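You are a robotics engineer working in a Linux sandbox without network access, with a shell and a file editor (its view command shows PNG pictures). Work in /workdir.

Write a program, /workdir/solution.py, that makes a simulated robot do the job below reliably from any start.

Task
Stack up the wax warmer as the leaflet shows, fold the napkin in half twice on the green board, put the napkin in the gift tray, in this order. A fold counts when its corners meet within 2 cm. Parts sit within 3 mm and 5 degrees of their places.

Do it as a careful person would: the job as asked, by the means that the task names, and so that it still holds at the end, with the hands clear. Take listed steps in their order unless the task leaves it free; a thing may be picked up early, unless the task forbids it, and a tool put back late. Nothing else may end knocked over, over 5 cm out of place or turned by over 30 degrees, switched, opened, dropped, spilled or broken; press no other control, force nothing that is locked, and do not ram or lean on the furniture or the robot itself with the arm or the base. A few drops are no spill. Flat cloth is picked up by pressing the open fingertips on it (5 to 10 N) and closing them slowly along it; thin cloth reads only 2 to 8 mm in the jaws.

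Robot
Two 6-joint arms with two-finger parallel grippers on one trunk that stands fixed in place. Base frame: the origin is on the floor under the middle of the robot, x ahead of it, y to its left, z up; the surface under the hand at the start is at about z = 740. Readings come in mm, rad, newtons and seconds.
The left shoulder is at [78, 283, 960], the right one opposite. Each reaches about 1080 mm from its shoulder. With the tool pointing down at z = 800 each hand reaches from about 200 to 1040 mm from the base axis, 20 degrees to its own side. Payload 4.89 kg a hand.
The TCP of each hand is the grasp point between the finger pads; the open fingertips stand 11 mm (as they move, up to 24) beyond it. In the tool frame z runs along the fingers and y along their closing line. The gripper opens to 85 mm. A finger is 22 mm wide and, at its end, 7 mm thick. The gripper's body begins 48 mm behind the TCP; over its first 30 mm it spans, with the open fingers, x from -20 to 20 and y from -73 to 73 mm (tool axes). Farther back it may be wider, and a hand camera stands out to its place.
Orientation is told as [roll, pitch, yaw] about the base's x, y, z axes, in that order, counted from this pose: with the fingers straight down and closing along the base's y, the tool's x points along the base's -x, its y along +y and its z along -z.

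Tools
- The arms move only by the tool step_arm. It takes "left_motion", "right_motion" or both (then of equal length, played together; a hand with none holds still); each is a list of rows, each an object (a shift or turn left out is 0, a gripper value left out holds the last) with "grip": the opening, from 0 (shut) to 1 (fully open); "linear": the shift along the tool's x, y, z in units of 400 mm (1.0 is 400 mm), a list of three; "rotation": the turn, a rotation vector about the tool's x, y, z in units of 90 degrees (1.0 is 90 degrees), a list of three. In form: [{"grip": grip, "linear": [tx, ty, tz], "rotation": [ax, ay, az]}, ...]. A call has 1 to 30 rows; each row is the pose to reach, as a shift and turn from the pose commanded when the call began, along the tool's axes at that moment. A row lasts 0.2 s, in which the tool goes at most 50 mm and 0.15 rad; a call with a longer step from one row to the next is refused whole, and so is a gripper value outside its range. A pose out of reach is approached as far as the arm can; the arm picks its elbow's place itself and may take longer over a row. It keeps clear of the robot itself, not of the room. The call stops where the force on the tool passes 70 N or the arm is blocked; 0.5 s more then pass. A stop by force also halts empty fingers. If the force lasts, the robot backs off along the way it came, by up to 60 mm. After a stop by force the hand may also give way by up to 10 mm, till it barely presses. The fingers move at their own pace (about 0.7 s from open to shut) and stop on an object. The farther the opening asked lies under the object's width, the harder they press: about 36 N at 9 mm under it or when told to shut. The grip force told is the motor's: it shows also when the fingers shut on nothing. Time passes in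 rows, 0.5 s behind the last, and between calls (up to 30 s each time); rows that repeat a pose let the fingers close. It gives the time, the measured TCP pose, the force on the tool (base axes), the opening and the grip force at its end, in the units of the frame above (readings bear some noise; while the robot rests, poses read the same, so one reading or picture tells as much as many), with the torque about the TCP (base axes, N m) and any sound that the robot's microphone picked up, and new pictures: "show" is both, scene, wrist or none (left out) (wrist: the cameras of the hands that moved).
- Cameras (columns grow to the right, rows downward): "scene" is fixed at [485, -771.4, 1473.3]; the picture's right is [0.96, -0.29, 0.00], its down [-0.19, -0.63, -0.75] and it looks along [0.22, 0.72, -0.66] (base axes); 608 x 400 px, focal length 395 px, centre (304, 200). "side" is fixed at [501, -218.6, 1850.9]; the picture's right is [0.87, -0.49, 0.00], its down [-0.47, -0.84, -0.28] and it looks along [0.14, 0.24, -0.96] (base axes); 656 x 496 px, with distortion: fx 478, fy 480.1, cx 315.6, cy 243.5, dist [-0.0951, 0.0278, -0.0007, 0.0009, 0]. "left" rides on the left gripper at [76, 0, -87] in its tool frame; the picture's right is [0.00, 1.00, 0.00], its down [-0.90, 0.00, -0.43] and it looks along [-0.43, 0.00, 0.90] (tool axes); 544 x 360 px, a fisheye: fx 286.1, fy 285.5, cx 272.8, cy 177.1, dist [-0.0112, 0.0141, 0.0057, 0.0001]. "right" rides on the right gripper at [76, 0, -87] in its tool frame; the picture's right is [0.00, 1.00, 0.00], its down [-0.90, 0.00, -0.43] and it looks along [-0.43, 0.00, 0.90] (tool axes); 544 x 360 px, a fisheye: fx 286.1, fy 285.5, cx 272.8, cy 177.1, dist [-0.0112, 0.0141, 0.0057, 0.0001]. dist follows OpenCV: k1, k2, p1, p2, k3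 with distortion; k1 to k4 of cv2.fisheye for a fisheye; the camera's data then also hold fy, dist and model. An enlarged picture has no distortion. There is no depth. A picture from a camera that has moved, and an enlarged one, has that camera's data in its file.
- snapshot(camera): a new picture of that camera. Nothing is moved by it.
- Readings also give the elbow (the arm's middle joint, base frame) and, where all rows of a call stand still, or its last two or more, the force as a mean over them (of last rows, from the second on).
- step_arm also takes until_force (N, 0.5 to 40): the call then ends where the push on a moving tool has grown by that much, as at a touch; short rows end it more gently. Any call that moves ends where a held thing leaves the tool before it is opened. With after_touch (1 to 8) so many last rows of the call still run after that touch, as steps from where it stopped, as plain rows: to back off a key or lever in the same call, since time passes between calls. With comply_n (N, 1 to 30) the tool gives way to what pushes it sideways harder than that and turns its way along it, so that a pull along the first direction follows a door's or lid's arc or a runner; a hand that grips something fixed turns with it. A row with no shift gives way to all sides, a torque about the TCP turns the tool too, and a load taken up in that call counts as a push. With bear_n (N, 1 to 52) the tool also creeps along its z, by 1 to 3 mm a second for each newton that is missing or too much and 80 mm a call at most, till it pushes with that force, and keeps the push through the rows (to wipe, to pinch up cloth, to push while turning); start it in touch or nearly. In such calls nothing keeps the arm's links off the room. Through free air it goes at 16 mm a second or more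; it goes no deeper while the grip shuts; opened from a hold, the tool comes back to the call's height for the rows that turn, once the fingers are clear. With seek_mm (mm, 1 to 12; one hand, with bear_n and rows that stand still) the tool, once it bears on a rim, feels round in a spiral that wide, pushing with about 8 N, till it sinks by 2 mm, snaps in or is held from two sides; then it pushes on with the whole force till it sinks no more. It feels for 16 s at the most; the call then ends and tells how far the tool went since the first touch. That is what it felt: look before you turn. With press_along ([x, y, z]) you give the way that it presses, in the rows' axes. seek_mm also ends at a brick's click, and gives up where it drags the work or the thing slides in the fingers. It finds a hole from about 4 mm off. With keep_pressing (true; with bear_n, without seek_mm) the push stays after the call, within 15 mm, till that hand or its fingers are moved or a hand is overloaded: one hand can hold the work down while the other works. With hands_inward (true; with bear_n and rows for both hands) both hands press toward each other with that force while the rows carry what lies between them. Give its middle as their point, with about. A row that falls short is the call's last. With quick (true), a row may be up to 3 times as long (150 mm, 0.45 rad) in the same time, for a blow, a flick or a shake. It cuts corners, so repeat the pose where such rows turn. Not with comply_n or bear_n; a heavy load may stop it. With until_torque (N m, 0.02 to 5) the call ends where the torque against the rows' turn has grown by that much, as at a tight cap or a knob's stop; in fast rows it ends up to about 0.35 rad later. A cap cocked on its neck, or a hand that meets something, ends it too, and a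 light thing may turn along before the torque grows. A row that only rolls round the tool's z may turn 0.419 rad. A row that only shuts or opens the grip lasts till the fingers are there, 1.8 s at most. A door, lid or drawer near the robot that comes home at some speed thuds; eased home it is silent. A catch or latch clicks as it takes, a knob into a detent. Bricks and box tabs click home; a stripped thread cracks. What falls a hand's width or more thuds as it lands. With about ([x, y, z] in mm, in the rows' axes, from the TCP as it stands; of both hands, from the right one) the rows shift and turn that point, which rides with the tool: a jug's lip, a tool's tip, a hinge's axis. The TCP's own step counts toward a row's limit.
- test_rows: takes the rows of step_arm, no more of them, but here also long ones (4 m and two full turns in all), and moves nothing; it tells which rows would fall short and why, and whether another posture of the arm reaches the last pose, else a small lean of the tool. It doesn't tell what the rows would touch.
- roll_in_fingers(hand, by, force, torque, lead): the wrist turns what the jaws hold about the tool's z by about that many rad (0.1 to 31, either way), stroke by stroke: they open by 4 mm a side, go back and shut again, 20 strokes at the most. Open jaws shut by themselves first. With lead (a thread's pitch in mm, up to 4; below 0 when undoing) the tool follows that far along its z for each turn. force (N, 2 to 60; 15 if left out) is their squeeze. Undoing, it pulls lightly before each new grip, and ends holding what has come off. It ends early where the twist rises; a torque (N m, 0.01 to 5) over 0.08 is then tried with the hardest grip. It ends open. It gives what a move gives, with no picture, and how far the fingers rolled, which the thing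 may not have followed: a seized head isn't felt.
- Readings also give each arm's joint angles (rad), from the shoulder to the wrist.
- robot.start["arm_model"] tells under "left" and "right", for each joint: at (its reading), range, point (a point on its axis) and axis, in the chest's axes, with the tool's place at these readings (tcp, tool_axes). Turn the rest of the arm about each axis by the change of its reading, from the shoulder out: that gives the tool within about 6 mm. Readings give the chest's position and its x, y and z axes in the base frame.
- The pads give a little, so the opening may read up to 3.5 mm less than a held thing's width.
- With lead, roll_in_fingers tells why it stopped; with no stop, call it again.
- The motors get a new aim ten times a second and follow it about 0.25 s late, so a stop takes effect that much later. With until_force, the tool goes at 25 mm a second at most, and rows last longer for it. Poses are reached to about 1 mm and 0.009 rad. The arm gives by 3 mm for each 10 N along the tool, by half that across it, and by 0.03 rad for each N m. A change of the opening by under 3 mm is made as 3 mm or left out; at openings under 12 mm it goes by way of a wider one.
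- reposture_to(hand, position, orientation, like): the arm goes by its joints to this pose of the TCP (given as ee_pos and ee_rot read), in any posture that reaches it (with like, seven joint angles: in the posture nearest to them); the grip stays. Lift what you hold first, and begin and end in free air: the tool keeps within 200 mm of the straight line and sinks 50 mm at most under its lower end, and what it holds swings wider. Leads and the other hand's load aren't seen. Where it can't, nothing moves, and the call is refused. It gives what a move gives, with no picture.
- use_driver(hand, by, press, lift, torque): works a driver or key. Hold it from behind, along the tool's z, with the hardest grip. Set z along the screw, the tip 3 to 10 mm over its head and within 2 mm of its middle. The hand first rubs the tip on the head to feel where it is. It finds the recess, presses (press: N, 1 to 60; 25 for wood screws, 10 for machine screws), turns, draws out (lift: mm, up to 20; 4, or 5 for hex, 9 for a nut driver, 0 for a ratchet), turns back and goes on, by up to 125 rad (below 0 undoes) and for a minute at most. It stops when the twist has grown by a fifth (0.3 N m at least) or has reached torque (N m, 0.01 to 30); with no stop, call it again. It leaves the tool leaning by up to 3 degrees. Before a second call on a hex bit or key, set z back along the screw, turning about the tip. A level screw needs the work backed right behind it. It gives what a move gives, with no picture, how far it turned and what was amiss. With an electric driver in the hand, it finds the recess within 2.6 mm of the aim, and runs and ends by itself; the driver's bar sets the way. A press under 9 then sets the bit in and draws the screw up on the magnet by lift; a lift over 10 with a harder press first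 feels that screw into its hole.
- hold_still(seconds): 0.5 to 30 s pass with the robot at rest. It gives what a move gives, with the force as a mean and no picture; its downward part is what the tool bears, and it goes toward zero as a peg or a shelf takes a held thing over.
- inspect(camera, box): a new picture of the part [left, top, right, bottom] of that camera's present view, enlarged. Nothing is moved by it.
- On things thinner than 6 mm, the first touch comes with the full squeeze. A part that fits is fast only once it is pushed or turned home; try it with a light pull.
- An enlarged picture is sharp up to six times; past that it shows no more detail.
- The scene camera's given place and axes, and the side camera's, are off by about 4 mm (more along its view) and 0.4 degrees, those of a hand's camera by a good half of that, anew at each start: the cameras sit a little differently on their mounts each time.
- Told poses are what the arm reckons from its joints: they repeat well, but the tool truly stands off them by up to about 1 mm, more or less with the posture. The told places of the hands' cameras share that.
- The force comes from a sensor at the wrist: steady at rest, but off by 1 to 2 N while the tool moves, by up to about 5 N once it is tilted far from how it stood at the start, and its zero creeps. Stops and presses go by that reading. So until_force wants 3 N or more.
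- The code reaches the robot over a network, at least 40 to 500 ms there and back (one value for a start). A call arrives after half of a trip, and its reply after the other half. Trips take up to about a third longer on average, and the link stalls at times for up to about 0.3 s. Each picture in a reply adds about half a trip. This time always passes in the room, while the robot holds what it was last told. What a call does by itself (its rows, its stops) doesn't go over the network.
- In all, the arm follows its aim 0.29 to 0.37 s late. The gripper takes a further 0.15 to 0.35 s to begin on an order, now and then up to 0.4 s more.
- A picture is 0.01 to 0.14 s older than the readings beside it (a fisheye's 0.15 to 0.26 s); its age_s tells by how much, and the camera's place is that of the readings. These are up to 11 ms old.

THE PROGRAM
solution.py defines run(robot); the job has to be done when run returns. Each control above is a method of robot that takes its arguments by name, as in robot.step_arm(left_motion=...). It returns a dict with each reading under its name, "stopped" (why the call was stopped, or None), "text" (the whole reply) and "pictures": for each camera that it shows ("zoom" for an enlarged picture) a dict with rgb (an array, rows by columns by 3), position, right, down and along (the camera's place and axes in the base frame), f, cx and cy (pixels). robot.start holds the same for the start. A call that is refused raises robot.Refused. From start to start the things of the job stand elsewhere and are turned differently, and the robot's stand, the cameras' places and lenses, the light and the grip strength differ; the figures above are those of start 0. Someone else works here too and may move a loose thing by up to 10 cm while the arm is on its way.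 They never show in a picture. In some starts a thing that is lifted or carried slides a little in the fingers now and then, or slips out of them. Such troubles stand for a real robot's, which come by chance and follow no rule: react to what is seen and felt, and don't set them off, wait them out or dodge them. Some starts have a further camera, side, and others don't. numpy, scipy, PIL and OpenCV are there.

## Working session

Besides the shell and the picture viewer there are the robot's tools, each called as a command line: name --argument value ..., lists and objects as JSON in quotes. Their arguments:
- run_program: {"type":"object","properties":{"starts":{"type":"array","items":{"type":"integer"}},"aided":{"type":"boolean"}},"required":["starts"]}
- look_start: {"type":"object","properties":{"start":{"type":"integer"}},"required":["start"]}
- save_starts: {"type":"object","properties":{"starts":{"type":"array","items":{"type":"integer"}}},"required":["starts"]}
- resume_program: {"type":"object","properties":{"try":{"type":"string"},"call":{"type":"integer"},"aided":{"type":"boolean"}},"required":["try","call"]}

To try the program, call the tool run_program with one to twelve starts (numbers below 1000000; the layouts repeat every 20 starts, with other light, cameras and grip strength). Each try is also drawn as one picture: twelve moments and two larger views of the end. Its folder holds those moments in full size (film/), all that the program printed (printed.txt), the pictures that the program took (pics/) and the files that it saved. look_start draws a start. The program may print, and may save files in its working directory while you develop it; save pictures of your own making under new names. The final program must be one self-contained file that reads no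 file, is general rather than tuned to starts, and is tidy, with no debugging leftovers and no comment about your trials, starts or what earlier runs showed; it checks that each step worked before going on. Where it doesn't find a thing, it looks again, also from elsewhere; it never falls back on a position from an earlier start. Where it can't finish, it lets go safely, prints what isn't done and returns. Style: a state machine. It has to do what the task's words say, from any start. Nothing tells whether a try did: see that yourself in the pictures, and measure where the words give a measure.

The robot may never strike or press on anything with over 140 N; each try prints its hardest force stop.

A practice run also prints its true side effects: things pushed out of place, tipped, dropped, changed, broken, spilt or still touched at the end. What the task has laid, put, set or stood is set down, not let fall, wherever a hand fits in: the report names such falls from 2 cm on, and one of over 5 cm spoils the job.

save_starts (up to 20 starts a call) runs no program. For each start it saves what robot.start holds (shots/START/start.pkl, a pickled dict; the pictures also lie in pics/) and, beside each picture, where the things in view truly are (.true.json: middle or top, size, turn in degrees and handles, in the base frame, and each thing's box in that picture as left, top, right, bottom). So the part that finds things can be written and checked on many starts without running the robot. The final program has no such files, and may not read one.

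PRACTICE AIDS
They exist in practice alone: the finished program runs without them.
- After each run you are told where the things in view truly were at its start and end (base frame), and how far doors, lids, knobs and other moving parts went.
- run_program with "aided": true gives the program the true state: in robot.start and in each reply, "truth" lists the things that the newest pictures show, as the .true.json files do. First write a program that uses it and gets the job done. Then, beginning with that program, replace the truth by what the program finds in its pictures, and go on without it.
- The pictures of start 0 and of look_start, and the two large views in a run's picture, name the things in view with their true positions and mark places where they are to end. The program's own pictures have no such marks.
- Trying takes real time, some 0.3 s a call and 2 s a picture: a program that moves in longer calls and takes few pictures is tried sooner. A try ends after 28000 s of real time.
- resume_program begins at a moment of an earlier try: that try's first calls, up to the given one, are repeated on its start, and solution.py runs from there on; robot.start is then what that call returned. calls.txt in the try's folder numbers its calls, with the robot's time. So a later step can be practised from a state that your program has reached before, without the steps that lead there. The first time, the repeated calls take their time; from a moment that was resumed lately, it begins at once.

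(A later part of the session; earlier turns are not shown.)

run_program --starts '[1212,1213,1214,1215,1216,1217,1218,1219,1220,1221,1222,1223]' --aided true

```text
start 1212: the program ran to its end; ended at 549 s after 270 calls; force stops 0; side effects: none; picture: runs/124_start1212/film.png
truly, at the start (base frame, mm): warmer foot middle [752.0, 316.0, 750.0], turned -11.0 degrees; tealight cup middle [577.0, 472.0, 749.0], turned -13.0 degrees; tealight middle [592.0, 550.0, 756.0], turned -22.0 degrees; warmer sleeve middle [672.0, 428.0, 775.0], turned -22.0 degrees; copper collar middle [880.0, 330.0, 749.0], turned 47.0 degrees; melting dish middle [677.0, 591.0, 750.0], turned -117.0 degrees; wax tart middle [750.0, 412.0, 748.0], turned -24.0 degrees; pierced dome middle [873.0, 442.0, 760.0], turned 123.0 degrees; napkin middle [704.0, 66.0, 744.0], its own corners [[553.0, 207.0, 745.0], [563.0, -75.0, 745.0], [846.0, -69.0, 745.0], [836.0, 212.0, 745.0]], 100% lying open; green board top [710.0, 80.0, 744.0], turned -90.0 degrees; gift tray top [772.0, -232.0, 745.0], turned -85.0 degrees; gift tray middle [772.0, -232.0, 751.0], turned -85.0 degrees
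truly, at the end (base frame, mm): warmer foot middle [753.0, 316.0, 750.0], turned -11.0 degrees; tealight cup middle [577.0, 472.0, 749.0], turned -13.0 degrees; tealight middle [592.0, 550.0, 756.0], turned -22.0 degrees; warmer sleeve middle [672.0, 428.0, 775.0], turned -22.0 degrees; copper collar middle [880.0, 330.0, 749.0], turned 47.0 degrees; melting dish middle [677.0, 591.0, 750.0], turned -117.0 degrees; wax tart middle [750.0, 412.0, 748.0], turned -24.0 degrees; pierced dome middle [873.0, 442.0, 760.0], turned 123.0 degrees; napkin middle [783.0, -230.0, 748.0], its own corners [[712.0, -160.0, 749.0], [715.0, -165.0, 746.0], [725.0, -159.0, 747.0], [720.0, -158.0, 748.0]], 27% lying open; green board top [710.0, 80.0, 744.0], turned -90.0 degrees; gift tray top [772.0, -232.0, 745.0], turned -85.0 degrees; gift tray middle [772.0, -232.0, 751.0], turned -85.0 degrees
Done: stack the wax warmer
Done: fold the napkin twice
Done: put the napkin in the gift tray

start 1213: the program ran to its end; ended at 418 s after 227 calls; force stops 0; side effects: none; picture: runs/124_start1213/film.png
truly, at the start (base frame, mm): warmer foot middle [763.0, 259.0, 750.0], turned -79.0 degrees; tealight cup middle [645.0, 275.0, 749.0], turned 24.0 degrees; tealight middle [970.0, 331.0, 756.0], turned 123.0 degrees; warmer sleeve middle [681.0, 406.0, 775.0], turned -102.0 degrees; copper collar middle [864.0, 216.0, 749.0], turned -91.0 degrees; melting dish middle [862.0, 313.0, 750.0], turned 92.0 degrees; wax tart middle [861.0, 447.0, 748.0], turned 42.0 degrees; pierced dome middle [955.0, 425.0, 760.0], turned 161.0 degrees; napkin middle [736.0, -41.0, 744.0], its own corners [[593.0, 108.0, 745.0], [587.0, -173.0, 745.0], [870.0, -185.0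, 745.0], [876.0, 97.0, 745.0]], 100% lying open; green board top [760.0, -20.0, 744.0], turned -90.0 degrees; gift tray top [707.0, -343.0, 745.0], turned -87.0 degrees; gift tray middle [707.0, -343.0, 751.0], turned -87.0 degrees
truly, at the end (base frame, mm): warmer foot middle [763.0, 259.0, 750.0], turned -79.0 degrees; tealight cup middle [645.0, 275.0, 749.0], turned 24.0 degrees; tealight middle [970.0, 331.0, 756.0], turned 123.0 degrees; warmer sleeve middle [681.0, 406.0, 775.0], turned -102.0 degrees; copper collar middle [864.0, 216.0, 749.0], turned -91.0 degrees; melting dish middle [862.0, 313.0, 750.0], turned 92.0 degrees; wax tart middle [861.0, 447.0, 748.0], turned 42.0 degrees; pierced dome middle [955.0, 425.0, 760.0], turned 161.0 degrees; napkin middle [717.0, -341.0, 748.0], its own corners [[644.0, -271.0, 748.0], [650.0, -274.0, 746.0], [659.0, -270.0, 746.0], [654.0, -270.0, 747.0]], 28% lying open; green board top [760.0, -20.0, 744.0], turned -90.0 degrees; gift tray top [707.0, -343.0, 745.0], turned -87.0 degrees; gift tray middle [707.0, -343.0, 751.0], turned -87.0 degrees
Done: stack the wax warmer
Done: fold the napkin twice
Done: put the napkin in the gift tray

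start 1214: the program ran to its end; ended at 410 s after 228 calls; force stops 0; side effects: none; picture: runs/124_start1214/film.png
truly, at the start (base frame, mm): warmer foot middle [737.0, 162.0, 750.0], turned 81.0 degrees; tealight cup middle [613.0, 452.0, 749.0], turned 75.0 degrees; tealight middle [766.0, 309.0, 756.0], turned 24.0 degrees; warmer sleeve middle [699.0, 422.0, 775.0], turned 98.0 degrees; copper collar middle [596.0, 174.0, 749.0], turned -145.0 degrees; melting dish middle [835.0, 428.0, 750.0], turned 110.0 degrees; wax tart middle [662.0, 325.0, 748.0], turned -92.0 degrees; pierced dome middle [852.0, 287.0, 760.0], turned -63.0 degrees; napkin middle [694.0, -66.0, 744.0], its own corners [[545.0, 76.0, 745.0], [551.0, -205.0, 745.0], [835.0, -203.0, 745.0], [828.0, 78.0, 745.0]], 100% lying open; green board top [710.0, -70.0, 744.0], turned -90.0 degrees; gift tray top [761.0, -380.0, 745.0], turned -94.0 degrees; gift tray middle [761.0, -380.0, 751.0], turned -94.0 degrees; wax tablet middle [705.0, 670.0, 789.0], turned -82.0 degrees; folded class t-shirt middle [752.0, 677.0, 771.0], turned -89.0 degrees; folded class t-shirt middle [744.0, 669.0, 750.0], turned -91.0 degrees; warmer leaflet middle [1059.0, 266.0, 873.0], turned -96.0 degrees
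truly, at the end (base frame, mm): warmer foot middle [737.0, 162.0, 750.0], turned 81.0 degrees; tealight cup middle [613.0, 452.0, 749.0], turned 75.0 degrees; tealight middle [766.0, 309.0, 756.0], turned 24.0 degrees; warmer sleeve middle [699.0, 422.0, 775.0], turned 98.0 degrees; copper collar middle [596.0, 174.0, 749.0], turned -145.0 degrees; melting dish middle [835.0, 428.0, 750.0], turned 110.0 degrees; wax tart middle [662.0, 325.0, 748.0], turned -92.0 degrees; pierced dome middle [852.0, 287.0, 760.0], turned -63.0 degrees; napkin middle [772.0, -377.0, 748.0], its own corners [[706.0, -302.0, 748.0], [706.0, -307.0, 746.0], [723.0, -301.0, 746.0], [717.0, -300.0, 748.0]], 27% lying open; green board top [710.0, -70.0, 744.0], turned -90.0 degrees; gift tray top [761.0, -380.0, 745.0], turned -94.0 degrees; gift tray middle [761.0, -380.0, 751.0], turned -94.0 degrees; wax tablet middle [705.0, 670.0, 789.0], turned -82.0 degrees; folded class t-shirt middle [752.0, 677.0, 771.0], turned -89.0 degrees; folded class t-shirt middle [744.0, 669.0, 750.0], turned -91.0 degrees
Done: stack the wax warmer
Done: fold the napkin twice
Done: put the napkin in the gift tray

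start 1215: the program ran to its end; ended at 611 s after 314 calls; force stops 0; side effects: none; picture: runs/124_start1215/film.png
truly, at the start (base frame, mm): warmer foot middle [762.0, 337.0, 750.0], turned -64.0 degrees; tealight cup middle [757.0, 457.0, 749.0], turned 173.0 degrees; tealight middle [641.0, 515.0, 756.0], turned 71.0 degrees; warmer sleeve middle [583.0, 337.0, 775.0], turned -1.0 degrees; copper collar middle [877.0, 292.0, 749.0], turned 94.0 degrees; melting dish middle [615.0, 250.0, 750.0], turned -174.0 degrees; wax tart middle [644.0, 441.0, 748.0], turned -14.0 degrees; pierced dome middle [841.0, 555.0, 760.0], turned -71.0 degrees; napkin middle [764.0, 6.0, 744.0], its own corners [[629.0, 162.0, 745.0], [608.0, -119.0, 745.0], [891.0, -144.0, 745.0], [911.0, 136.0, 745.0]], 100% lying open; green board top [760.0, 30.0, 744.0], turned -90.0 degrees; gift tray top [770.0, -272.0, 745.0], turned -87.0 degrees; gift tray middle [770.0, -272.0, 751.0], turned -87.0 degrees; wax tablet middle [755.0, 770.0, 789.0], turned -82.0 degrees; folded class t-shirt middle [802.0, 777.0, 771.0], turned -89.0 degrees; folded class t-shirt middle [794.0, 769.0, 750.0], turned -91.0 degrees
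truly, at the end (base frame, mm): warmer foot middle [762.0, 337.0, 750.0], turned -64.0 degrees; tealight cup middle [757.0, 457.0, 749.0], turned 173.0 degrees; tealight middle [641.0, 515.0, 756.0], turned 71.0 degrees; warmer sleeve middle [583.0, 337.0, 775.0], turned -1.0 degrees; copper collar middle [877.0, 292.0, 749.0], turned 94.0 degrees; melting dish middle [615.0, 250.0, 750.0], turned -174.0 degrees; wax tart middle [644.0, 441.0, 748.0], turned -14.0 degrees; pierced dome middle [841.0, 555.0, 760.0], turned -71.0 degrees; napkin middle [781.0, -271.0, 748.0], its own corners [[709.0, -202.0, 746.0], [716.0, -206.0, 746.0], [729.0, -190.0, 746.0], [710.0, -209.0, 746.0]], 28% lying open; green board top [760.0, 30.0, 744.0], turned -90.0 degrees; gift tray top [770.0, -272.0, 745.0], turned -87.0 degrees; gift tray middle [770.0, -272.0, 751.0], turned -87.0 degrees
Done: stack the wax warmer
Done: fold the napkin twice
Done: put the napkin in the gift tray

start 1216: the program ran to its end; ended at 446 s after 228 calls; force stops 0; side effects: none; picture: runs/124_start1216/film.png
truly, at the start (base frame, mm): warmer foot middle [668.0, 347.0, 750.0], turned -86.0 degrees; tealight cup middle [579.0, 318.0, 749.0], turned 88.0 degrees; tealight middle [921.0, 334.0, 756.0], turned -96.0 degrees; warmer sleeve middle [734.0, 468.0, 775.0], turned -57.0 degrees; copper collar middle [832.0, 344.0, 749.0], turned -3.0 degrees; melting dish middle [836.0, 455.0, 750.0], turned -35.0 degrees; wax tart middle [626.0, 496.0, 748.0], turned -145.0 degrees; pierced dome middle [692.0, 604.0, 760.0], turned 0.0 degrees; napkin middle [702.0, 68.0, 744.0], its own corners [[565.0, 222.0, 745.0], [548.0, -59.0, 745.0], [831.0, -81.0, 745.0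], [848.0, 200.0, 745.0]], 100% lying open; green board top [710.0, 80.0, 744.0], turned -90.0 degrees; gift tray top [674.0, -230.0, 745.0], turned -86.0 degrees; gift tray middle [674.0, -230.0, 751.0], turned -86.0 degrees; wax tablet middle [705.0, 820.0, 789.0], turned -82.0 degrees
truly, at the end (base frame, mm): warmer foot middle [668.0, 347.0, 750.0], turned -86.0 degrees; tealight cup middle [579.0, 318.0, 749.0], turned 88.0 degrees; tealight middle [921.0, 334.0, 756.0], turned -96.0 degrees; warmer sleeve middle [734.0, 468.0, 775.0], turned -57.0 degrees; copper collar middle [832.0, 344.0, 749.0], turned -3.0 degrees; melting dish middle [836.0, 455.0, 750.0], turned -35.0 degrees; wax tart middle [626.0, 496.0, 748.0], turned -145.0 degrees; pierced dome middle [692.0, 604.0, 760.0], turned 0.0 degrees; napkin middle [678.0, -226.0, 748.0], its own corners [[605.0, -159.0, 749.0], [608.0, -161.0, 746.0], [617.0, -157.0, 747.0], [614.0, -157.0, 748.0]], 28% lying open; green board top [710.0, 80.0, 744.0], turned -90.0 degrees; gift tray top [674.0, -230.0, 745.0], turned -86.0 degrees; gift tray middle [674.0, -230.0, 751.0], turned -86.0 degrees
Done: stack the wax warmer
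Done: fold the napkin twice
Done: put the napkin in the gift tray

start 1217: the program ran to its end; ended at 416 s after 228 calls; force stops 0; side effects: none; picture: runs/124_start1217/film.png
truly, at the start (base frame, mm): warmer foot middle [834.0, 193.0, 750.0], turned -96.0 degrees; tealight cup middle [598.0, 283.0, 749.0], turned 113.0 degrees; tealight middle [724.0, 201.0, 756.0], turned -142.0 degrees; warmer sleeve middle [611.0, 173.0, 775.0], turned 175.0 degrees; copper collar middle [962.0, 352.0, 749.0], turned -81.0 degrees; melting dish middle [794.0, 298.0, 750.0], turned -67.0 degrees; wax tart middle [789.0, 382.0, 748.0], turned 87.0 degrees; pierced dome middle [702.0, 450.0, 760.0], turned -52.0 degrees; napkin middle [769.0, -88.0, 744.0], its own corners [[640.0, 73.0, 745.0], [609.0, -206.0, 745.0], [890.0, -242.0, 745.0], [921.0, 38.0, 745.0]], 100% lying open; green board top [760.0, -70.0, 744.0], turned -90.0 degrees; gift tray top [686.0, -404.0, 745.0], turned -90.0 degrees; gift tray middle [686.0, -404.0, 751.0], turned -90.0 degrees
truly, at the end (base frame, mm): warmer foot middle [834.0, 193.0, 750.0], turned -96.0 degrees; tealight cup middle [598.0, 283.0, 749.0], turned 113.0 degrees; tealight middle [724.0, 201.0, 756.0], turned -142.0 degrees; warmer sleeve middle [611.0, 173.0, 775.0], turned 175.0 degrees; copper collar middle [962.0, 352.0, 749.0], turned -81.0 degrees; melting dish middle [794.0, 298.0, 750.0], turned -67.0 degrees; wax tart middle [789.0, 382.0, 748.0], turned 87.0 degrees; pierced dome middle [702.0, 450.0, 760.0], turned -52.0 degrees; napkin middle [693.0, -402.0, 748.0], its own corners [[628.0, -327.0, 748.0], [618.0, -340.0, 746.0], [639.0, -329.0, 746.0], [635.0, -328.0,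 747.0]], 27% lying open; green board top [760.0, -70.0, 744.0], turned -90.0 degrees; gift tray top [686.0, -404.0, 745.0], turned -90.0 degrees; gift tray middle [686.0, -404.0, 751.0], turned -90.0 degrees; wax tablet middle [755.0, 670.0, 789.0], turned -82.0 degrees
Done: stack the wax warmer
Done: fold the napkin twice
Done: put the napkin in the gift tray

start 1218: the program ran to its end; ended at 517 s after 274 calls; force stops 0; side effects: none; picture: runs/124_start1218/film.png
truly, at the start (base frame, mm): warmer foot middle [787.0, 152.0, 750.0], turned -175.0 degrees; tealight cup middle [673.0, 221.0, 749.0], turned -147.0 degrees; tealight middle [641.0, 112.0, 756.0], turned -147.0 degrees; warmer sleeve middle [771.0, 295.0, 775.0], turned -40.0 degrees; copper collar middle [903.0, 151.0, 749.0], turned 38.0 degrees; melting dish middle [876.0, 260.0, 750.0], turned -8.0 degrees; wax tart middle [644.0, 378.0, 748.0], turned 50.0 degrees; pierced dome middle [782.0, 400.0, 760.0], turned -101.0 degrees; napkin middle [784.0, -141.0, 744.0], its own corners [[636.0, 3.0, 745.0], [640.0, -279.0, 745.0], [923.0, -280.0, 745.0], [920.0, 1.0, 745.0]], 100% lying open; green board top [760.0, -120.0, 744.0], turned -90.0 degrees; gift tray top [781.0, -430.0, 745.0], turned -95.0 degrees; gift tray middle [781.0, -430.0, 751.0], turned -95.0 degrees; wax tablet middle [755.0, 620.0, 789.0], turned -82.0 degrees; folded class t-shirt middle [802.0, 627.0, 771.0], turned -89.0 degrees
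truly, at the end (base frame, mm): warmer foot middle [787.0, 152.0, 750.0], turned -175.0 degrees; tealight cup middle [673.0, 221.0, 749.0], turned -147.0 degrees; tealight middle [641.0, 112.0, 756.0], turned -147.0 degrees; warmer sleeve middle [771.0, 295.0, 775.0], turned -40.0 degrees; copper collar middle [903.0, 151.0, 749.0], turned 38.0 degrees; melting dish middle [876.0, 260.0, 750.0], turned -8.0 degrees; wax tart middle [644.0, 378.0, 748.0], turned 50.0 degrees; pierced dome middle [782.0, 400.0, 760.0], turned -101.0 degrees; napkin middle [784.0, -431.0, 748.0], its own corners [[722.0, -353.0, 749.0], [722.0, -359.0, 746.0], [731.0, -355.0, 747.0], [730.0, -354.0, 748.0]], 27% lying open; green board top [760.0, -120.0, 744.0], turned -90.0 degrees; gift tray top [781.0, -430.0, 745.0], turned -95.0 degrees; wax tablet middle [755.0, 620.0, 789.0], turned -82.0 degrees; gift tray middle [781.0, -430.0, 751.0], turned -95.0 degrees; folded class t-shirt middle [802.0, 627.0, 771.0], turned -89.0 degrees; folded class t-shirt middle [794.0, 619.0, 750.0], turned -91.0 degrees
Done: stack the wax warmer
Done: fold the napkin twice
Done: put the napkin in the gift tray

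start 1219: the program ran to its end; ended at 462 s after 228 calls; force stops 0; side effects: none; picture: runs/124_start1219/film.png
truly, at the start (base frame, mm): warmer foot middle [678.0, 244.0, 750.0], turned -83.0 degrees; tealight cup middle [758.0, 384.0, 749.0], turned -64.0 degrees; tealight middle [642.0, 420.0, 756.0], turned -164.0 degrees; warmer sleeve middle [525.0, 310.0, 775.0], turned -77.0 degrees; copper collar middle [652.0, 350.0, 749.0], turned -84.0 degrees; melting dish middle [550.0, 488.0, 750.0], turned -172.0 degrees; wax tart middle [482.0, 412.0, 748.0], turned 119.0 degrees; pierced dome middle [738.0, 520.0, 760.0], turned 144.0 degrees; napkin middle [655.0, -36.0, 744.0], its own corners [[492.0, 90.0, 745.0], [527.0, -189.0, 745.0], [809.0, -158.0, 745.0], [774.0, 121.0, 745.0]], 100% lying open; green board top [660.0, -20.0, 744.0], turned -90.0 degrees; gift tray top [655.0, -344.0, 745.0], turned -95.0 degrees
truly, at the end (base frame, mm): warmer foot middle [678.0, 244.0, 750.0], turned -83.0 degrees; tealight cup middle [758.0, 384.0, 749.0], turned -64.0 degrees; tealight middle [642.0, 420.0, 756.0], turned -164.0 degrees; warmer sleeve middle [525.0, 310.0, 775.0], turned -77.0 degrees; copper collar middle [652.0, 350.0, 749.0], turned -84.0 degrees; melting dish middle [550.0, 488.0, 750.0], turned -172.0 degrees; wax tart middle [482.0, 412.0, 748.0], turned 119.0 degrees; pierced dome middle [738.0, 520.0, 760.0], turned 144.0 degrees; napkin middle [657.0, -344.0, 748.0], its own corners [[596.0, -264.0, 748.0], [600.0, -269.0, 746.0], [607.0, -267.0, 747.0], [603.0, -265.0, 748.0]], 28% lying open; green board top [660.0, -20.0, 744.0], turned -90.0 degrees; gift tray top [655.0, -344.0, 745.0], turned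 -95.0 degrees; gift tray middle [655.0, -344.0, 751.0], turned -95.0 degrees; wax tablet middle [655.0, 720.0, 789.0], turned -82.0 degrees; folded class t-shirt middle [702.0, 727.0, 771.0], turned -89.0 degrees; folded class t-shirt middle [694.0, 719.0, 750.0], turned -91.0 degrees
Done: stack the wax warmer
Done: fold the napkin twice
Done: put the napkin in the gift tray

start 1220: the program ran to its end; ended at 648 s after 348 calls; force stops 0; side effects: none; picture: runs/124_start1220/film.png
truly, at the start (base frame, mm): warmer foot middle [702.0, 433.0, 750.0], turned 111.0 degrees; tealight cup middle [564.0, 177.0, 749.0], turned 138.0 degrees; tealight middle [778.0, 253.0, 756.0], turned -109.0 degrees; warmer sleeve middle [638.0, 257.0, 775.0], turned 92.0 degrees; copper collar middle [695.0, 149.0, 749.0], turned 168.0 degrees; melting dish middle [902.0, 403.0, 750.0], turned 56.0 degrees; wax tart middle [555.0, 357.0, 748.0], turned -51.0 degrees; pierced dome middle [906.0, 193.0, 760.0], turned -110.0 degrees; napkin middle [685.0, -92.0, 744.0], its own corners [[536.0, 50.0, 745.0], [542.0, -231.0, 745.0], [826.0, -229.0, 745.0], [819.0, 52.0, 745.0]], 100% lying open; green board top [710.0, -70.0, 744.0], turned -90.0 degrees; gift tray top [711.0, -386.0, 745.0], turned -88.0 degrees; wax tablet middle [705.0, 670.0, 789.0], turned -82.0 degrees
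truly, at the end (base frame, mm): warmer foot middle [703.0, 433.0, 750.0], turned 111.0 degrees; tealight cup middle [564.0, 177.0, 749.0], turned 138.0 degrees; tealight middle [778.0, 253.0, 756.0], turned -109.0 degrees; warmer sleeve middle [638.0, 257.0, 775.0], turned 92.0 degrees; copper collar middle [695.0, 149.0, 749.0], turned 168.0 degrees; melting dish middle [902.0, 403.0, 750.0], turned 56.0 degrees; wax tart middle [555.0, 357.0, 748.0], turned -51.0 degrees; pierced dome middle [906.0, 193.0, 760.0], turned -110.0 degrees; napkin middle [706.0, -96.0, 748.0], its own corners [[637.0, -25.0, 746.0], [613.0, -49.0, 745.0], [638.0, -29.0, 745.0], [683.0, -12.0, 746.0]], 30% lying open; green board top [710.0, -70.0, 744.0], turned -90.0 degrees; gift tray top [711.0, -386.0, 745.0], turned -88.0 degrees; gift tray middle [711.0, -386.0, 751.0], turned -88.0 degrees; wax tablet middle [705.0, 670.0, 789.0], turned -82.0 degrees; folded class t-shirt middle [752.0, 677.0, 771.0], turned -89.0 degrees; folded class t-shirt middle [744.0, 669.0, 750.0], turned -91.0 degrees
Stopped: the napkin lies crooked.
Done: stack the wax warmer
NOT DONE: fold the napkin twice
NOT DONE: put the napkin in the gift tray

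start 1221: the program ran to its end; ended at 758 s after 399 calls; force stops 0; side effects: none; picture: runs/124_start1221/film.png
truly, at the start (base frame, mm): warmer foot middle [736.0, 329.0, 750.0], turned 72.0 degrees; tealight cup middle [767.0, 620.0, 749.0], turned 41.0 degrees; tealight middle [591.0, 537.0, 756.0], turned -24.0 degrees; warmer sleeve middle [611.0, 356.0, 775.0], turned 21.0 degrees; copper collar middle [894.0, 340.0, 749.0], turned 63.0 degrees; melting dish middle [899.0, 557.0, 750.0], turned 68.0 degrees; wax tart middle [640.0, 441.0, 748.0], turned -170.0 degrees; pierced dome middle [812.0, 477.0, 760.0], turned 91.0 degrees; napkin middle [730.0, 75.0, 744.0], its own corners [[581.0, 217.0, 745.0], [587.0, -64.0, 745.0], [871.0, -62.0, 745.0], [864.0, 219.0, 745.0]], 100% lying open; green board top [710.0, 80.0, 744.0], turned -90.0 degrees; gift tray top [674.0, -235.0, 745.0], turned -93.0 degrees; gift tray middle [674.0, -235.0, 751.0], turned -93.0 degrees
truly, at the end (base frame, mm): warmer foot middle [737.0, 329.0, 750.0], turned 72.0 degrees; tealight cup middle [767.0, 620.0, 749.0], turned 41.0 degrees; tealight middle [591.0, 537.0, 756.0], turned -24.0 degrees; warmer sleeve middle [611.0, 356.0, 775.0], turned 21.0 degrees; copper collar middle [894.0, 340.0, 749.0], turned 63.0 degrees; melting dish middle [899.0, 557.0, 750.0], turned 68.0 degrees; wax tart middle [640.0, 441.0, 748.0], turned -170.0 degrees; pierced dome middle [812.0, 477.0, 760.0], turned 91.0 degrees; napkin middle [685.0, -237.0, 749.0], its own corners [[654.0, -152.0, 747.0], [621.0, -186.0, 746.0], [617.0, -162.0, 746.0], [622.0, -157.0, 746.0]], 29% lying open; green board top [710.0, 80.0, 744.0], turned -90.0 degrees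; gift tray top [674.0, -235.0, 745.0], turned -93.0 degrees; gift tray middle [674.0, -235.0, 751.0], turned -93.0 degrees
Done: stack the wax warmer
Done: fold the napkin twice
Done: put the napkin in the gift tray

start 1222: the program ran to its end; ended at 482 s after 228 calls; force stops 0; side effects: none; picture: runs/124_start1222/film.png
truly, at the start (base frame, mm): warmer foot middle [743.0, 181.0, 750.0], turned 16.0 degrees; tealight cup middle [598.0, 156.0, 749.0], turned 165.0 degrees; tealight middle [848.0, 404.0, 756.0], turned -18.0 degrees; warmer sleeve middle [710.0, 287.0, 775.0], turned -91.0 degrees; copper collar middle [896.0, 222.0, 749.0], turned 101.0 degrees; melting dish middle [928.0, 312.0, 750.0], turned 38.0 degrees; wax tart middle [628.0, 260.0, 748.0], turned 148.0 degrees; pierced dome middle [624.0, 411.0, 760.0], turned 13.0 degrees; napkin middle [749.0, -82.0, 744.0], its own corners [[588.0, 46.0, 745.0], [619.0, -233.0, 745.0], [902.0, -206.0, 745.0], [870.0, 74.0, 745.0]], 100% lying open; green board top [760.0, -70.0, 744.0], turned -90.0 degrees; gift tray top [684.0, -377.0, 745.0], turned -92.0 degrees; gift tray middle [684.0, -377.0, 751.0], turned -92.0 degrees; wax tablet middle [755.0, 670.0, 789.0], turned -82.0 degrees; folded class t-shirt middle [802.0, 677.0, 771.0], turned -89.0 degrees; folded class t-shirt middle [794.0, 669.0, 750.0], turned -91.0 degrees
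truly, at the end (base frame, mm): warmer foot middle [743.0, 181.0, 750.0], turned 16.0 degrees; tealight cup middle [598.0, 156.0, 749.0], turned 165.0 degrees; tealight middle [848.0, 404.0, 756.0], turned -18.0 degrees; warmer sleeve middle [710.0, 287.0, 775.0], turned -91.0 degrees; copper collar middle [896.0, 222.0, 749.0], turned 101.0 degrees; melting dish middle [928.0, 312.0, 750.0], turned 38.0 degrees; wax tart middle [628.0, 260.0, 748.0], turned 148.0 degrees; pierced dome middle [624.0, 411.0, 760.0], turned 13.0 degrees; napkin middle [691.0, -378.0, 749.0], its own corners [[640.0, -303.0, 749.0], [632.0, -311.0, 746.0], [635.0, -300.0, 746.0], [632.0, -297.0, 747.0]], 27% lying open; green board top [760.0, -70.0, 744.0], turned -90.0 degrees; gift tray top [684.0, -377.0, 745.0], turned -92.0 degrees; gift tray middle [684.0, -377.0, 751.0], turned -92.0 degrees; wax tablet middle [755.0, 670.0, 789.0], turned -82.0 degrees
Done: stack the wax warmer
Done: fold the napkin twice
Done: put the napkin in the gift tray

start 1223: the program ran to its end; ended at 433 s after 228 calls; force stops 0; side effects: none; picture: runs/124_start1223/film.png
truly, at the start (base frame, mm): warmer foot middle [571.0, 376.0, 750.0], turned 90.0 degrees; tealight cup middle [702.0, 510.0, 749.0], turned -157.0 degrees; tealight middle [561.0, 591.0, 756.0], turned 104.0 degrees; warmer sleeve middle [860.0, 506.0, 775.0], turned -115.0 degrees; copper collar middle [678.0, 359.0, 749.0], turned -174.0 degrees; melting dish middle [797.0, 358.0, 750.0], turned -168.0 degrees; wax tart middle [631.0, 508.0, 748.0], turned -3.0 degrees; pierced dome middle [765.0, 609.0, 760.0], turned 167.0 degrees; napkin middle [693.0, 104.0, 744.0], its own corners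 [[541.0, 243.0, 745.0], [553.0, -38.0, 745.0], [837.0, -30.0, 745.0], [824.0, 251.0, 745.0]], 100% lying open; green board top [710.0, 80.0, 744.0], turned -90.0 degrees; gift tray top [722.0, -231.0, 745.0], turned -90.0 degrees; wax tablet middle [705.0, 820.0, 789.0], turned -82.0 degrees
truly, at the end (base frame, mm): warmer foot middle [571.0, 376.0, 750.0], turned 90.0 degrees; tealight cup middle [702.0, 510.0, 749.0], turned -157.0 degrees; tealight middle [561.0, 591.0, 756.0], turned 104.0 degrees; warmer sleeve middle [860.0, 506.0, 775.0], turned -115.0 degrees; copper collar middle [678.0, 359.0, 749.0], turned -174.0 degrees; melting dish middle [797.0, 358.0, 750.0], turned -168.0 degrees; wax tart middle [631.0, 508.0, 748.0], turned -3.0 degrees; pierced dome middle [765.0, 609.0, 760.0], turned 167.0 degrees; napkin middle [728.0, -233.0, 748.0], its own corners [[663.0, -157.0, 748.0], [661.0, -170.0, 746.0], [661.0, -168.0, 746.0], [671.0, -157.0, 747.0]], 27% lying open; green board top [710.0, 80.0, 744.0], turned -90.0 degrees; gift tray top [722.0, -231.0, 745.0], turned -90.0 degrees; gift tray middle [722.0, -231.0, 751.0], turned -90.0 degrees
Done: stack the wax warmer
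Done: fold the napkin twice
Done: put the napkin in the gift tray
```

```bash
cd /workdir; for d in runs/124_*; do echo $d; grep -E '^(OFF|GAP|MIR|REL|F1)' $d/log.txt | cut -c1-150; done; diff -r src src_ctx14
```

```text
runs/124_start1212
GAP 2.00 2.00 
F1 (-4,2) (0,3)
OFF far,near (0, 0)
GAP 4.10 3.20 
MIR (2.5,1.3) True
F1 (-5,5) (0,-1)
F1 (8,10) (-2,7)
GAP 2.40 4.80 
MIR (7.5,6.1) True
F1 (-3,7) (-4,12)
F1 (-3,7) (-5,9)
GAP 3.60 2.70 
MIR (2.7,1.0) True
REL see (-13,-5) (7,-2) (-5,-15) max 20 @144
REL see (-10,-3) (5,-1) (-9,-12) max 18 @147
GAP 2.00
REL x (-10,-2) (5,-2) (-8,-13) max 17 @158
REL che (-8,-2) (5,-1) (-5,-7) max 13 @-158
REL che (-8,-2) (5,-1) (-5,-7) max 13 @-158
runs/124_start1213
GAP 1.90 1.90 
F1 (-7,3) (0,3)
OFF far,near (-4, -4)
GAP 7.60 3.10 
MIR (-9.1,14.7) False
F1 (-9,2) (-4,4)
F1 (-6,5) (-4,4)
GAP 2.90 7.20 
MIR (-2.2,-0.6) True
REL see (-14,-3) (9,-1) (-3,-12) max 23 @31
REL see (-11,-1) (6,1) (-6,-8) max 17 @33
GAP 2.40
REL x (-11,0) (6,0) (-7,-9) max 17 @42
REL che (-10,-1) (5,0) (-4,-4) max 15 @-270
REL che (-10,-1) (5,0) (-4,-4) max 15 @-270
runs/124_start1214
GAP 2.00 2.00 
F1 (-5,3) (0,3)
OFF far,near (-3, 0)
GAP 7.60 6.90 
MIR (-16.5,1.9) False
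F1 (-7,5) (0,-1)
F1 (-7,0) (1,0)
GAP 2.80 5.20 
MIR (-1.3,0.7) True
REL see (-13,-7) (8,-3) (-4,-15) max 21 @-4
REL see (-11,-4) (5,0) (-9,-11) max 18 @-6
GAP 2.40
REL x (-11,-3) (5,-1) (-9,-11) max 17 @5
REL che (-11,-2) (6,-1) (-11,-7) max 18 @-300
REL che (-11,-2) (6,-1) (-11,-7) max 18 @-300
runs/124_start1215
GAP 1.90 1.90 
F1 (-9,3) (-3,1)
OFF far,near (4, 4)
GAP 4.00 5.90 
MIR (-0.7,-2.1) True
F1 (-9,2) (-5,1)
F1 (2,9) (-6,7)
GAP 1.60 1.90 fail
F1 (1,11) (-7,9)
F1 (11,18) (-8,11)
GAP 1.60 2.80 fail
F1 (10,18) (-4,6)
F1 (10,18) (-5,6)
GAP 5.60 2.50 
MIR (-2.6,-3.0) True
REL see (2,12) (20,15) (8,0) max 25 @88
REL see (1,10) (20,17) (8,4) max 26 @90
GAP 1.60
REL x (0,10) (21,16) (8,2) max 26 @103
REL che (-1,7) (19,19) (6,3) max 27 @-209
REL che (-1,7) (19,19) (6,3) max 27 @-209
runs/124_start1216
GAP 2.00 2.00 
F1 (-7,3) (-4,2)
OFF far,near (-5, 0)
GAP 1.70 4.80 fail
F1 (-9,1) (-5,-1)
F1 (-6,3) (-5,2)
GAP 3.90 5.30 
MIR (1.4,-2.6) True
REL see (-11,-1) (7,-1) (-5,-10) max 18 @151
REL see (-10,-2) (3,0) (-8,-6) max 13 @151
GAP 2.50
REL x (-11,0) (4,-1) (-7,-7) max 15 @157
REL che (-9,-2) (3,0) (-6,-4) max 12 @-157
REL che (-9,-2) (3,0) (-6,-4) max 12 @-157
runs/124_start1217
GAP 2.00 2.00 
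F1 (-4,4) (-4,4)
OFF far,near (0, 6)
GAP 2.30 7.00 
MIR (0.8,2.7) True
F1 (-4,4) (-4,3)
F1 (6,10) (-5,8)
GAP 2.30 7.40 
MIR (0.3,1.6) True
REL see (-15,-7) (7,-4) (-9,-17) max 22 @-23
REL see (-7,0) (5,-1) (-16,-14) max 25 @-25
GAP 2.00
REL x (-9,1) (4,-1) (-16,-15) max 24 @-13
REL che (-7,1) (4,-1) (-17,-12) max 24 @-328
REL che (-7,1) (4,-1) (-17,-12) max 24 @-328
runs/124_start1218
GAP 2.00 2.00 
F1 (-6,2) (0,3)
OFF far,near (0, 0)
GAP 2.40 2.80 
MIR (0.5,2.7) True
F1 (-7,4) (0,-1)
F1 (-6,5) (-1,1)
GAP 2.40 5.60 
MIR (2.3,3.8) True
F1 (-7,3) (-1,0)
F1 (-5,5) (-2,2)
GAP 2.00 2.40 
MIR (2.1,4.5) True
REL see (-15,-6) (5,-2) (7,-31) max 33 @-56
REL see (-11,-3) (1,-1) (2,-28) max 28 @-54
GAP 2.40
REL x (-11,0) (2,-1) (4,-28) max 32 @-44
REL che (-8,1) (1,-1) (-8,-5) max 10 @-354
REL che (-8,1) (1,-1) (-8,-5) max 10 @-354
runs/124_start1219
GAP 2.00 2.00 
F1 (-4,2) (-1,4)
OFF far,near (0, -6)
GAP 2.00 5.90 
MIR (14.9,13.3) False
F1 (-5,4) (-1,5)
F1 (-5,5) (0,4)
GAP 2.00 2.30 
MIR (-2.9,0.5) True
REL see (-9,0) (9,-6) (1,-15) max 19 @32
REL see (-9,-1) (4,-2) (-5,-9) max 13 @27
GAP 2.00
REL x (-9,0) (4,-2) (-4,-10) max 13 @36
REL che (-7,1) (4,-2) (-3,-4) max 11 @-265
REL che (-7,1) (4,-2) (-3,-4) max 11 @-265
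runs/124_start1220
GAP 2.00 2.00 
F1 (-4,2) (0,3)
OFF far,near (5, 0)
GAP 0.00 3.20 fail
F1 (-3,5) (3,0)
F1 (-31,-4) (-26,7)
GAP 6.50 5.60 
MIR (-20.4,-23.5) False
F1 (-43,-21) (-19,8)
F1 (-43,-20) (-20,5)
GAP 2.00 10.80 fail
F1 (-45,-19) (-16,4)
F1 (-43,-13) (-16,-1)
GAP 1.60 6.50 
MIR (-1.3,-23.1) False
F1 (-69,-65) (-22,16)
F1 (-69,-53) (-23,11)
GAP 1.60 5.90 
MIR (5.2,-21.7) False
F1 (-66,-53) (-20,15)
F1 (-69,-48) (-21,12)
GAP 2.00 6.50 
REL see (-53,-24) (-28,-19) (-51,-40) max 65 @-11
runs/124_start1221
GAP 2.00 2.00 
F1 (-6,2) (1,3)
OFF far,near (-4, -4)
GAP 2.00 6.80 
MIR (-7.3,-2.9) True
F1 (-7,1) (1,1)
F1 (17,15) (-3,12)
GAP 7.20 2.00 
MIR (12.1,-6.8) False
F1 (12,9) (1,18)
F1 (14,13) (1,14)
GAP 1.60 2.30 fail
F1 (12,4) (7,18)
F1 (26,17) (5,16)
GAP 2.00 2.00 
MIR (12.6,2.7) False
F1 (25,17) (13,9)
F1 (39,24) (8,17)
GAP 6.80 2.30 
MIR (10.6,-6.0) False
F1 (29,20) (11,17)
F1 (31,21) (10,16)
GAP 1.60 2.30 
REL see (51,22) (2,-3) (27,-23) max 56 @124
REL see (43,13) (1,-3) (18,-26) max 46 @127
GAP 2.00
REL x (39,13) (1,-4) (16,-29) max 48 @151
REL che (32,5) (-5,-5) (-1,-29) max 47 @-157
REL che (32,5) (-5,-5) (-1,-29) max 47 @-157
runs/124_start1222
GAP 2.20 2.20 
F1 (-5,3) (0,3)
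OFF far,near (0, 0)
GAP 2.20 4.30 
MIR (-2.8,2.8) True
F1 (-5,6) (-1,1)
F1 (0,8) (-1,6)
GAP 2.20 2.50 
MIR (4.7,0.5) True
REL see (13,4) (9,-4) (8,-17) max 22 @-2
REL see (10,-5) (2,-3) (-1,-16) max 16 @-4
GAP 2.20
REL x (10,-4) (3,-3) (0,-16) max 16 @9
REL che (8,-6) (3,-3) (0,-14) max 14 @-297
REL che (8,-6) (3,-3) (0,-14) max 14 @-297
runs/124_start1223
GAP 2.00 2.00 
F1 (-5,3) (-1,3)
OFF far,near (-4, 3)
GAP 6.40 2.90 
MIR (-27.4,-8.0) False
F1 (-6,1) (2,-1)
F1 (-5,1) (1,0)
GAP 2.00 2.30 
MIR (1.2,-1.1) True
REL see (-15,-6) (-5,-21) (-4,-26) max 26 @141
REL see (-8,-1) (-11,-14) (-10,-18) max 21 @135
GAP 2.90
REL x (-9,0) (-11,-14) (-10,-18) max 21 @145
REL che (-8,0) (-10,-11) (-10,-13) max 16 @-157
REL che (-8,0) (-10,-11) (-10,-13) max 16 @-157
diff -r src/d_flat.py src_ctx14/d_flat.py
53,56d52
<     def spots(self, kind):
<         """All places of one kind, without specks."""
<         return self.grid[cv2.morphologyEx(self.mask(kind), cv2.MORPH_OPEN, self.brush(3)) > 0]
< 
diff -r src/f_job.py src_ctx14/f_job.py
13d12
<     SMOOTHING_ALLOWANCE = (-9.5, 2.5)                                       # the upper corner from the lower one
34d32
<         self.rumpled = False          # whether a pleat has been left in the strip
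diff -r src/g_cloth.py src_ctx14/g_cloth.py
57c57
<             return self.stretch_strip if self.rumpled else self.second_fold
---
>             return self.second_fold
70,71c70,71
<     def press(self, hands, opening, force=7.):
<         """Bear on the cloth with the open fingertips, each hand at its (point, axes)."""
---
>     def press(self, hands, force=7.):
>         """Bear on the cloth with the open fingertips."""
73,74d72
<         for height in (45, 6):
<             rig.go(self.over_spots(hands, height, opening), dwell=2)
85,90c83,84
<     def over_spots(self, spots, height, opening=None):
<         """Poses with the fingertips so high over each hand's (point, axes)."""
<         return {hand: (tips_at(point + UP * height, axes), axes, opening) for hand, (point, axes) in spots.items()}
< 
<     def pinch(self, spots, opening=40):
<         """Pinch up a pleat and raise it a little. At first, one that feels skimpy or bunched does not count."""
---
>     def pinch(self, spots, opening):
>         """Pinch up the cloth at each hand's (point, axes)."""
92c86,89
<         self.press(spots, opening)
---
>         for height in (45, 6):
>             rig.go({hand: (tips_at(point + UP * height, axes), axes, opening) for hand, (point, axes) in spots.items()},
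>                    dwell=2)
>         self.press(spots)
96,110c93,96
<         if not self.pinched(spots) or (self.attempt < 3 and not all(1.75 < rig.gap(hand) < 8 for hand in spots)):
<             return False
<         rig.go(self.over_spots(spots, 40), step=6)
<         return True
< 
<     def halves_match(self):
<         """Whether the near corners of the raised strip would meet, if it were folded on the line between the hands."""
<         near, far = (at(self.rig.tcp(hand) + self.rig.axes(hand)[:, 2] * tip_length(0), self.board[2] + 1.5)
<                      for hand in HANDS)
<         along, flat = unit(far - near), FlatMap([self.rig.look('left')], near, 140)
<         cloth = (flat.spots('napkin') - near) @ np.array([along, np.cross(UP, along)]).T
<         if not len(cloth):
<             return False
<         upper, lower = (cloth[(cloth @ (-1, side)).argmax()] * (1, side) for side in (1, -1))
<         return length(upper - lower - self.SMOOTHING_ALLOWANCE) < 10
---
>         if self.pinched(spots):
>             return True
>         self.let_cloth_go(spots)
>         return False
143c129,131
<         rig.go(self.over_spots(spots, 146), step=12)
---
>         for height, step in ((40, 6), (146, 12)):
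>             rig.go({hand: (tips_at(point + UP * height, axes), axes, None) for hand, (point, axes) in spots.items()},
>                    step=step)
145a134
>         self.let_cloth_go(spots)
158,159c147,149
<         self.rig.travel(self.over_spots(spots, 130), self.safe_level)
<         if self.pinch(spots):
---
>         self.rig.travel({hand: (tips_at(point + UP * 130, axes), axes, None) for hand, (point, axes) in spots.items()},
>                         self.safe_level)
>         if self.pinch(spots, 40):
166d155
<         self.let_cloth_go(spots)
178c167
<         above = self.over_spots(spots, 110)
---
>         above = {hand: (tips_at(point + UP * 110, axes), axes, None) for hand, (point, axes) in spots.items()}
181,182c170
<         self.rumpled = not (self.pinch(spots) and (self.attempt > 4 or self.halves_match()))
<         if not self.rumpled:
---
>         if self.pinch(spots, 40):
193,209c181,182
<         self.let_cloth_go(spots)
<         rig.move({'right': (rig.tcp('right') + (0, -150, 100), down(), None),
<                   'left': (rig.tcp('left') + (0, 80, 100), down(), None)})
<         return self.see_napkin
< 
<     def stretch_strip(self):
<         """Press on both ends of the strip and draw out the pleat that a bad pinch has left."""
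<         rig, strip = self.rig, self.shape
<         middle, axes = at(strip.centre - strip.ahead * 8, self.board[2] + 1), down(strip.yaw + 90)
<         outward = {hand: strip.left * SIDE[hand] for hand in HANDS}
<         spots = {hand: (middle + way * (strip.edge(middle, way) - 28), axes) for hand, way in outward.items()}
<         rig.travel(self.over_spots(spots, 130), self.safe_level)
<         self.press(spots, 60, 6)
<         pull = max(0, self.spread[1] - strip.size[1]) / 2 + 6
<         rig.move({hand: (rig.tcp(hand) + way * pull, axes, None) for hand, way in outward.items()}, step=3, dwell=2)
<         rig.shift(HANDS, UP * 50, step=12)
<         self.rumpled = False
---
>             rig.move({'right': (rig.tcp('right') + (0, -150, 100), down(), None),
>                       'left': (rig.tcp('left') + (0, 80, 100), down(), None)})
```

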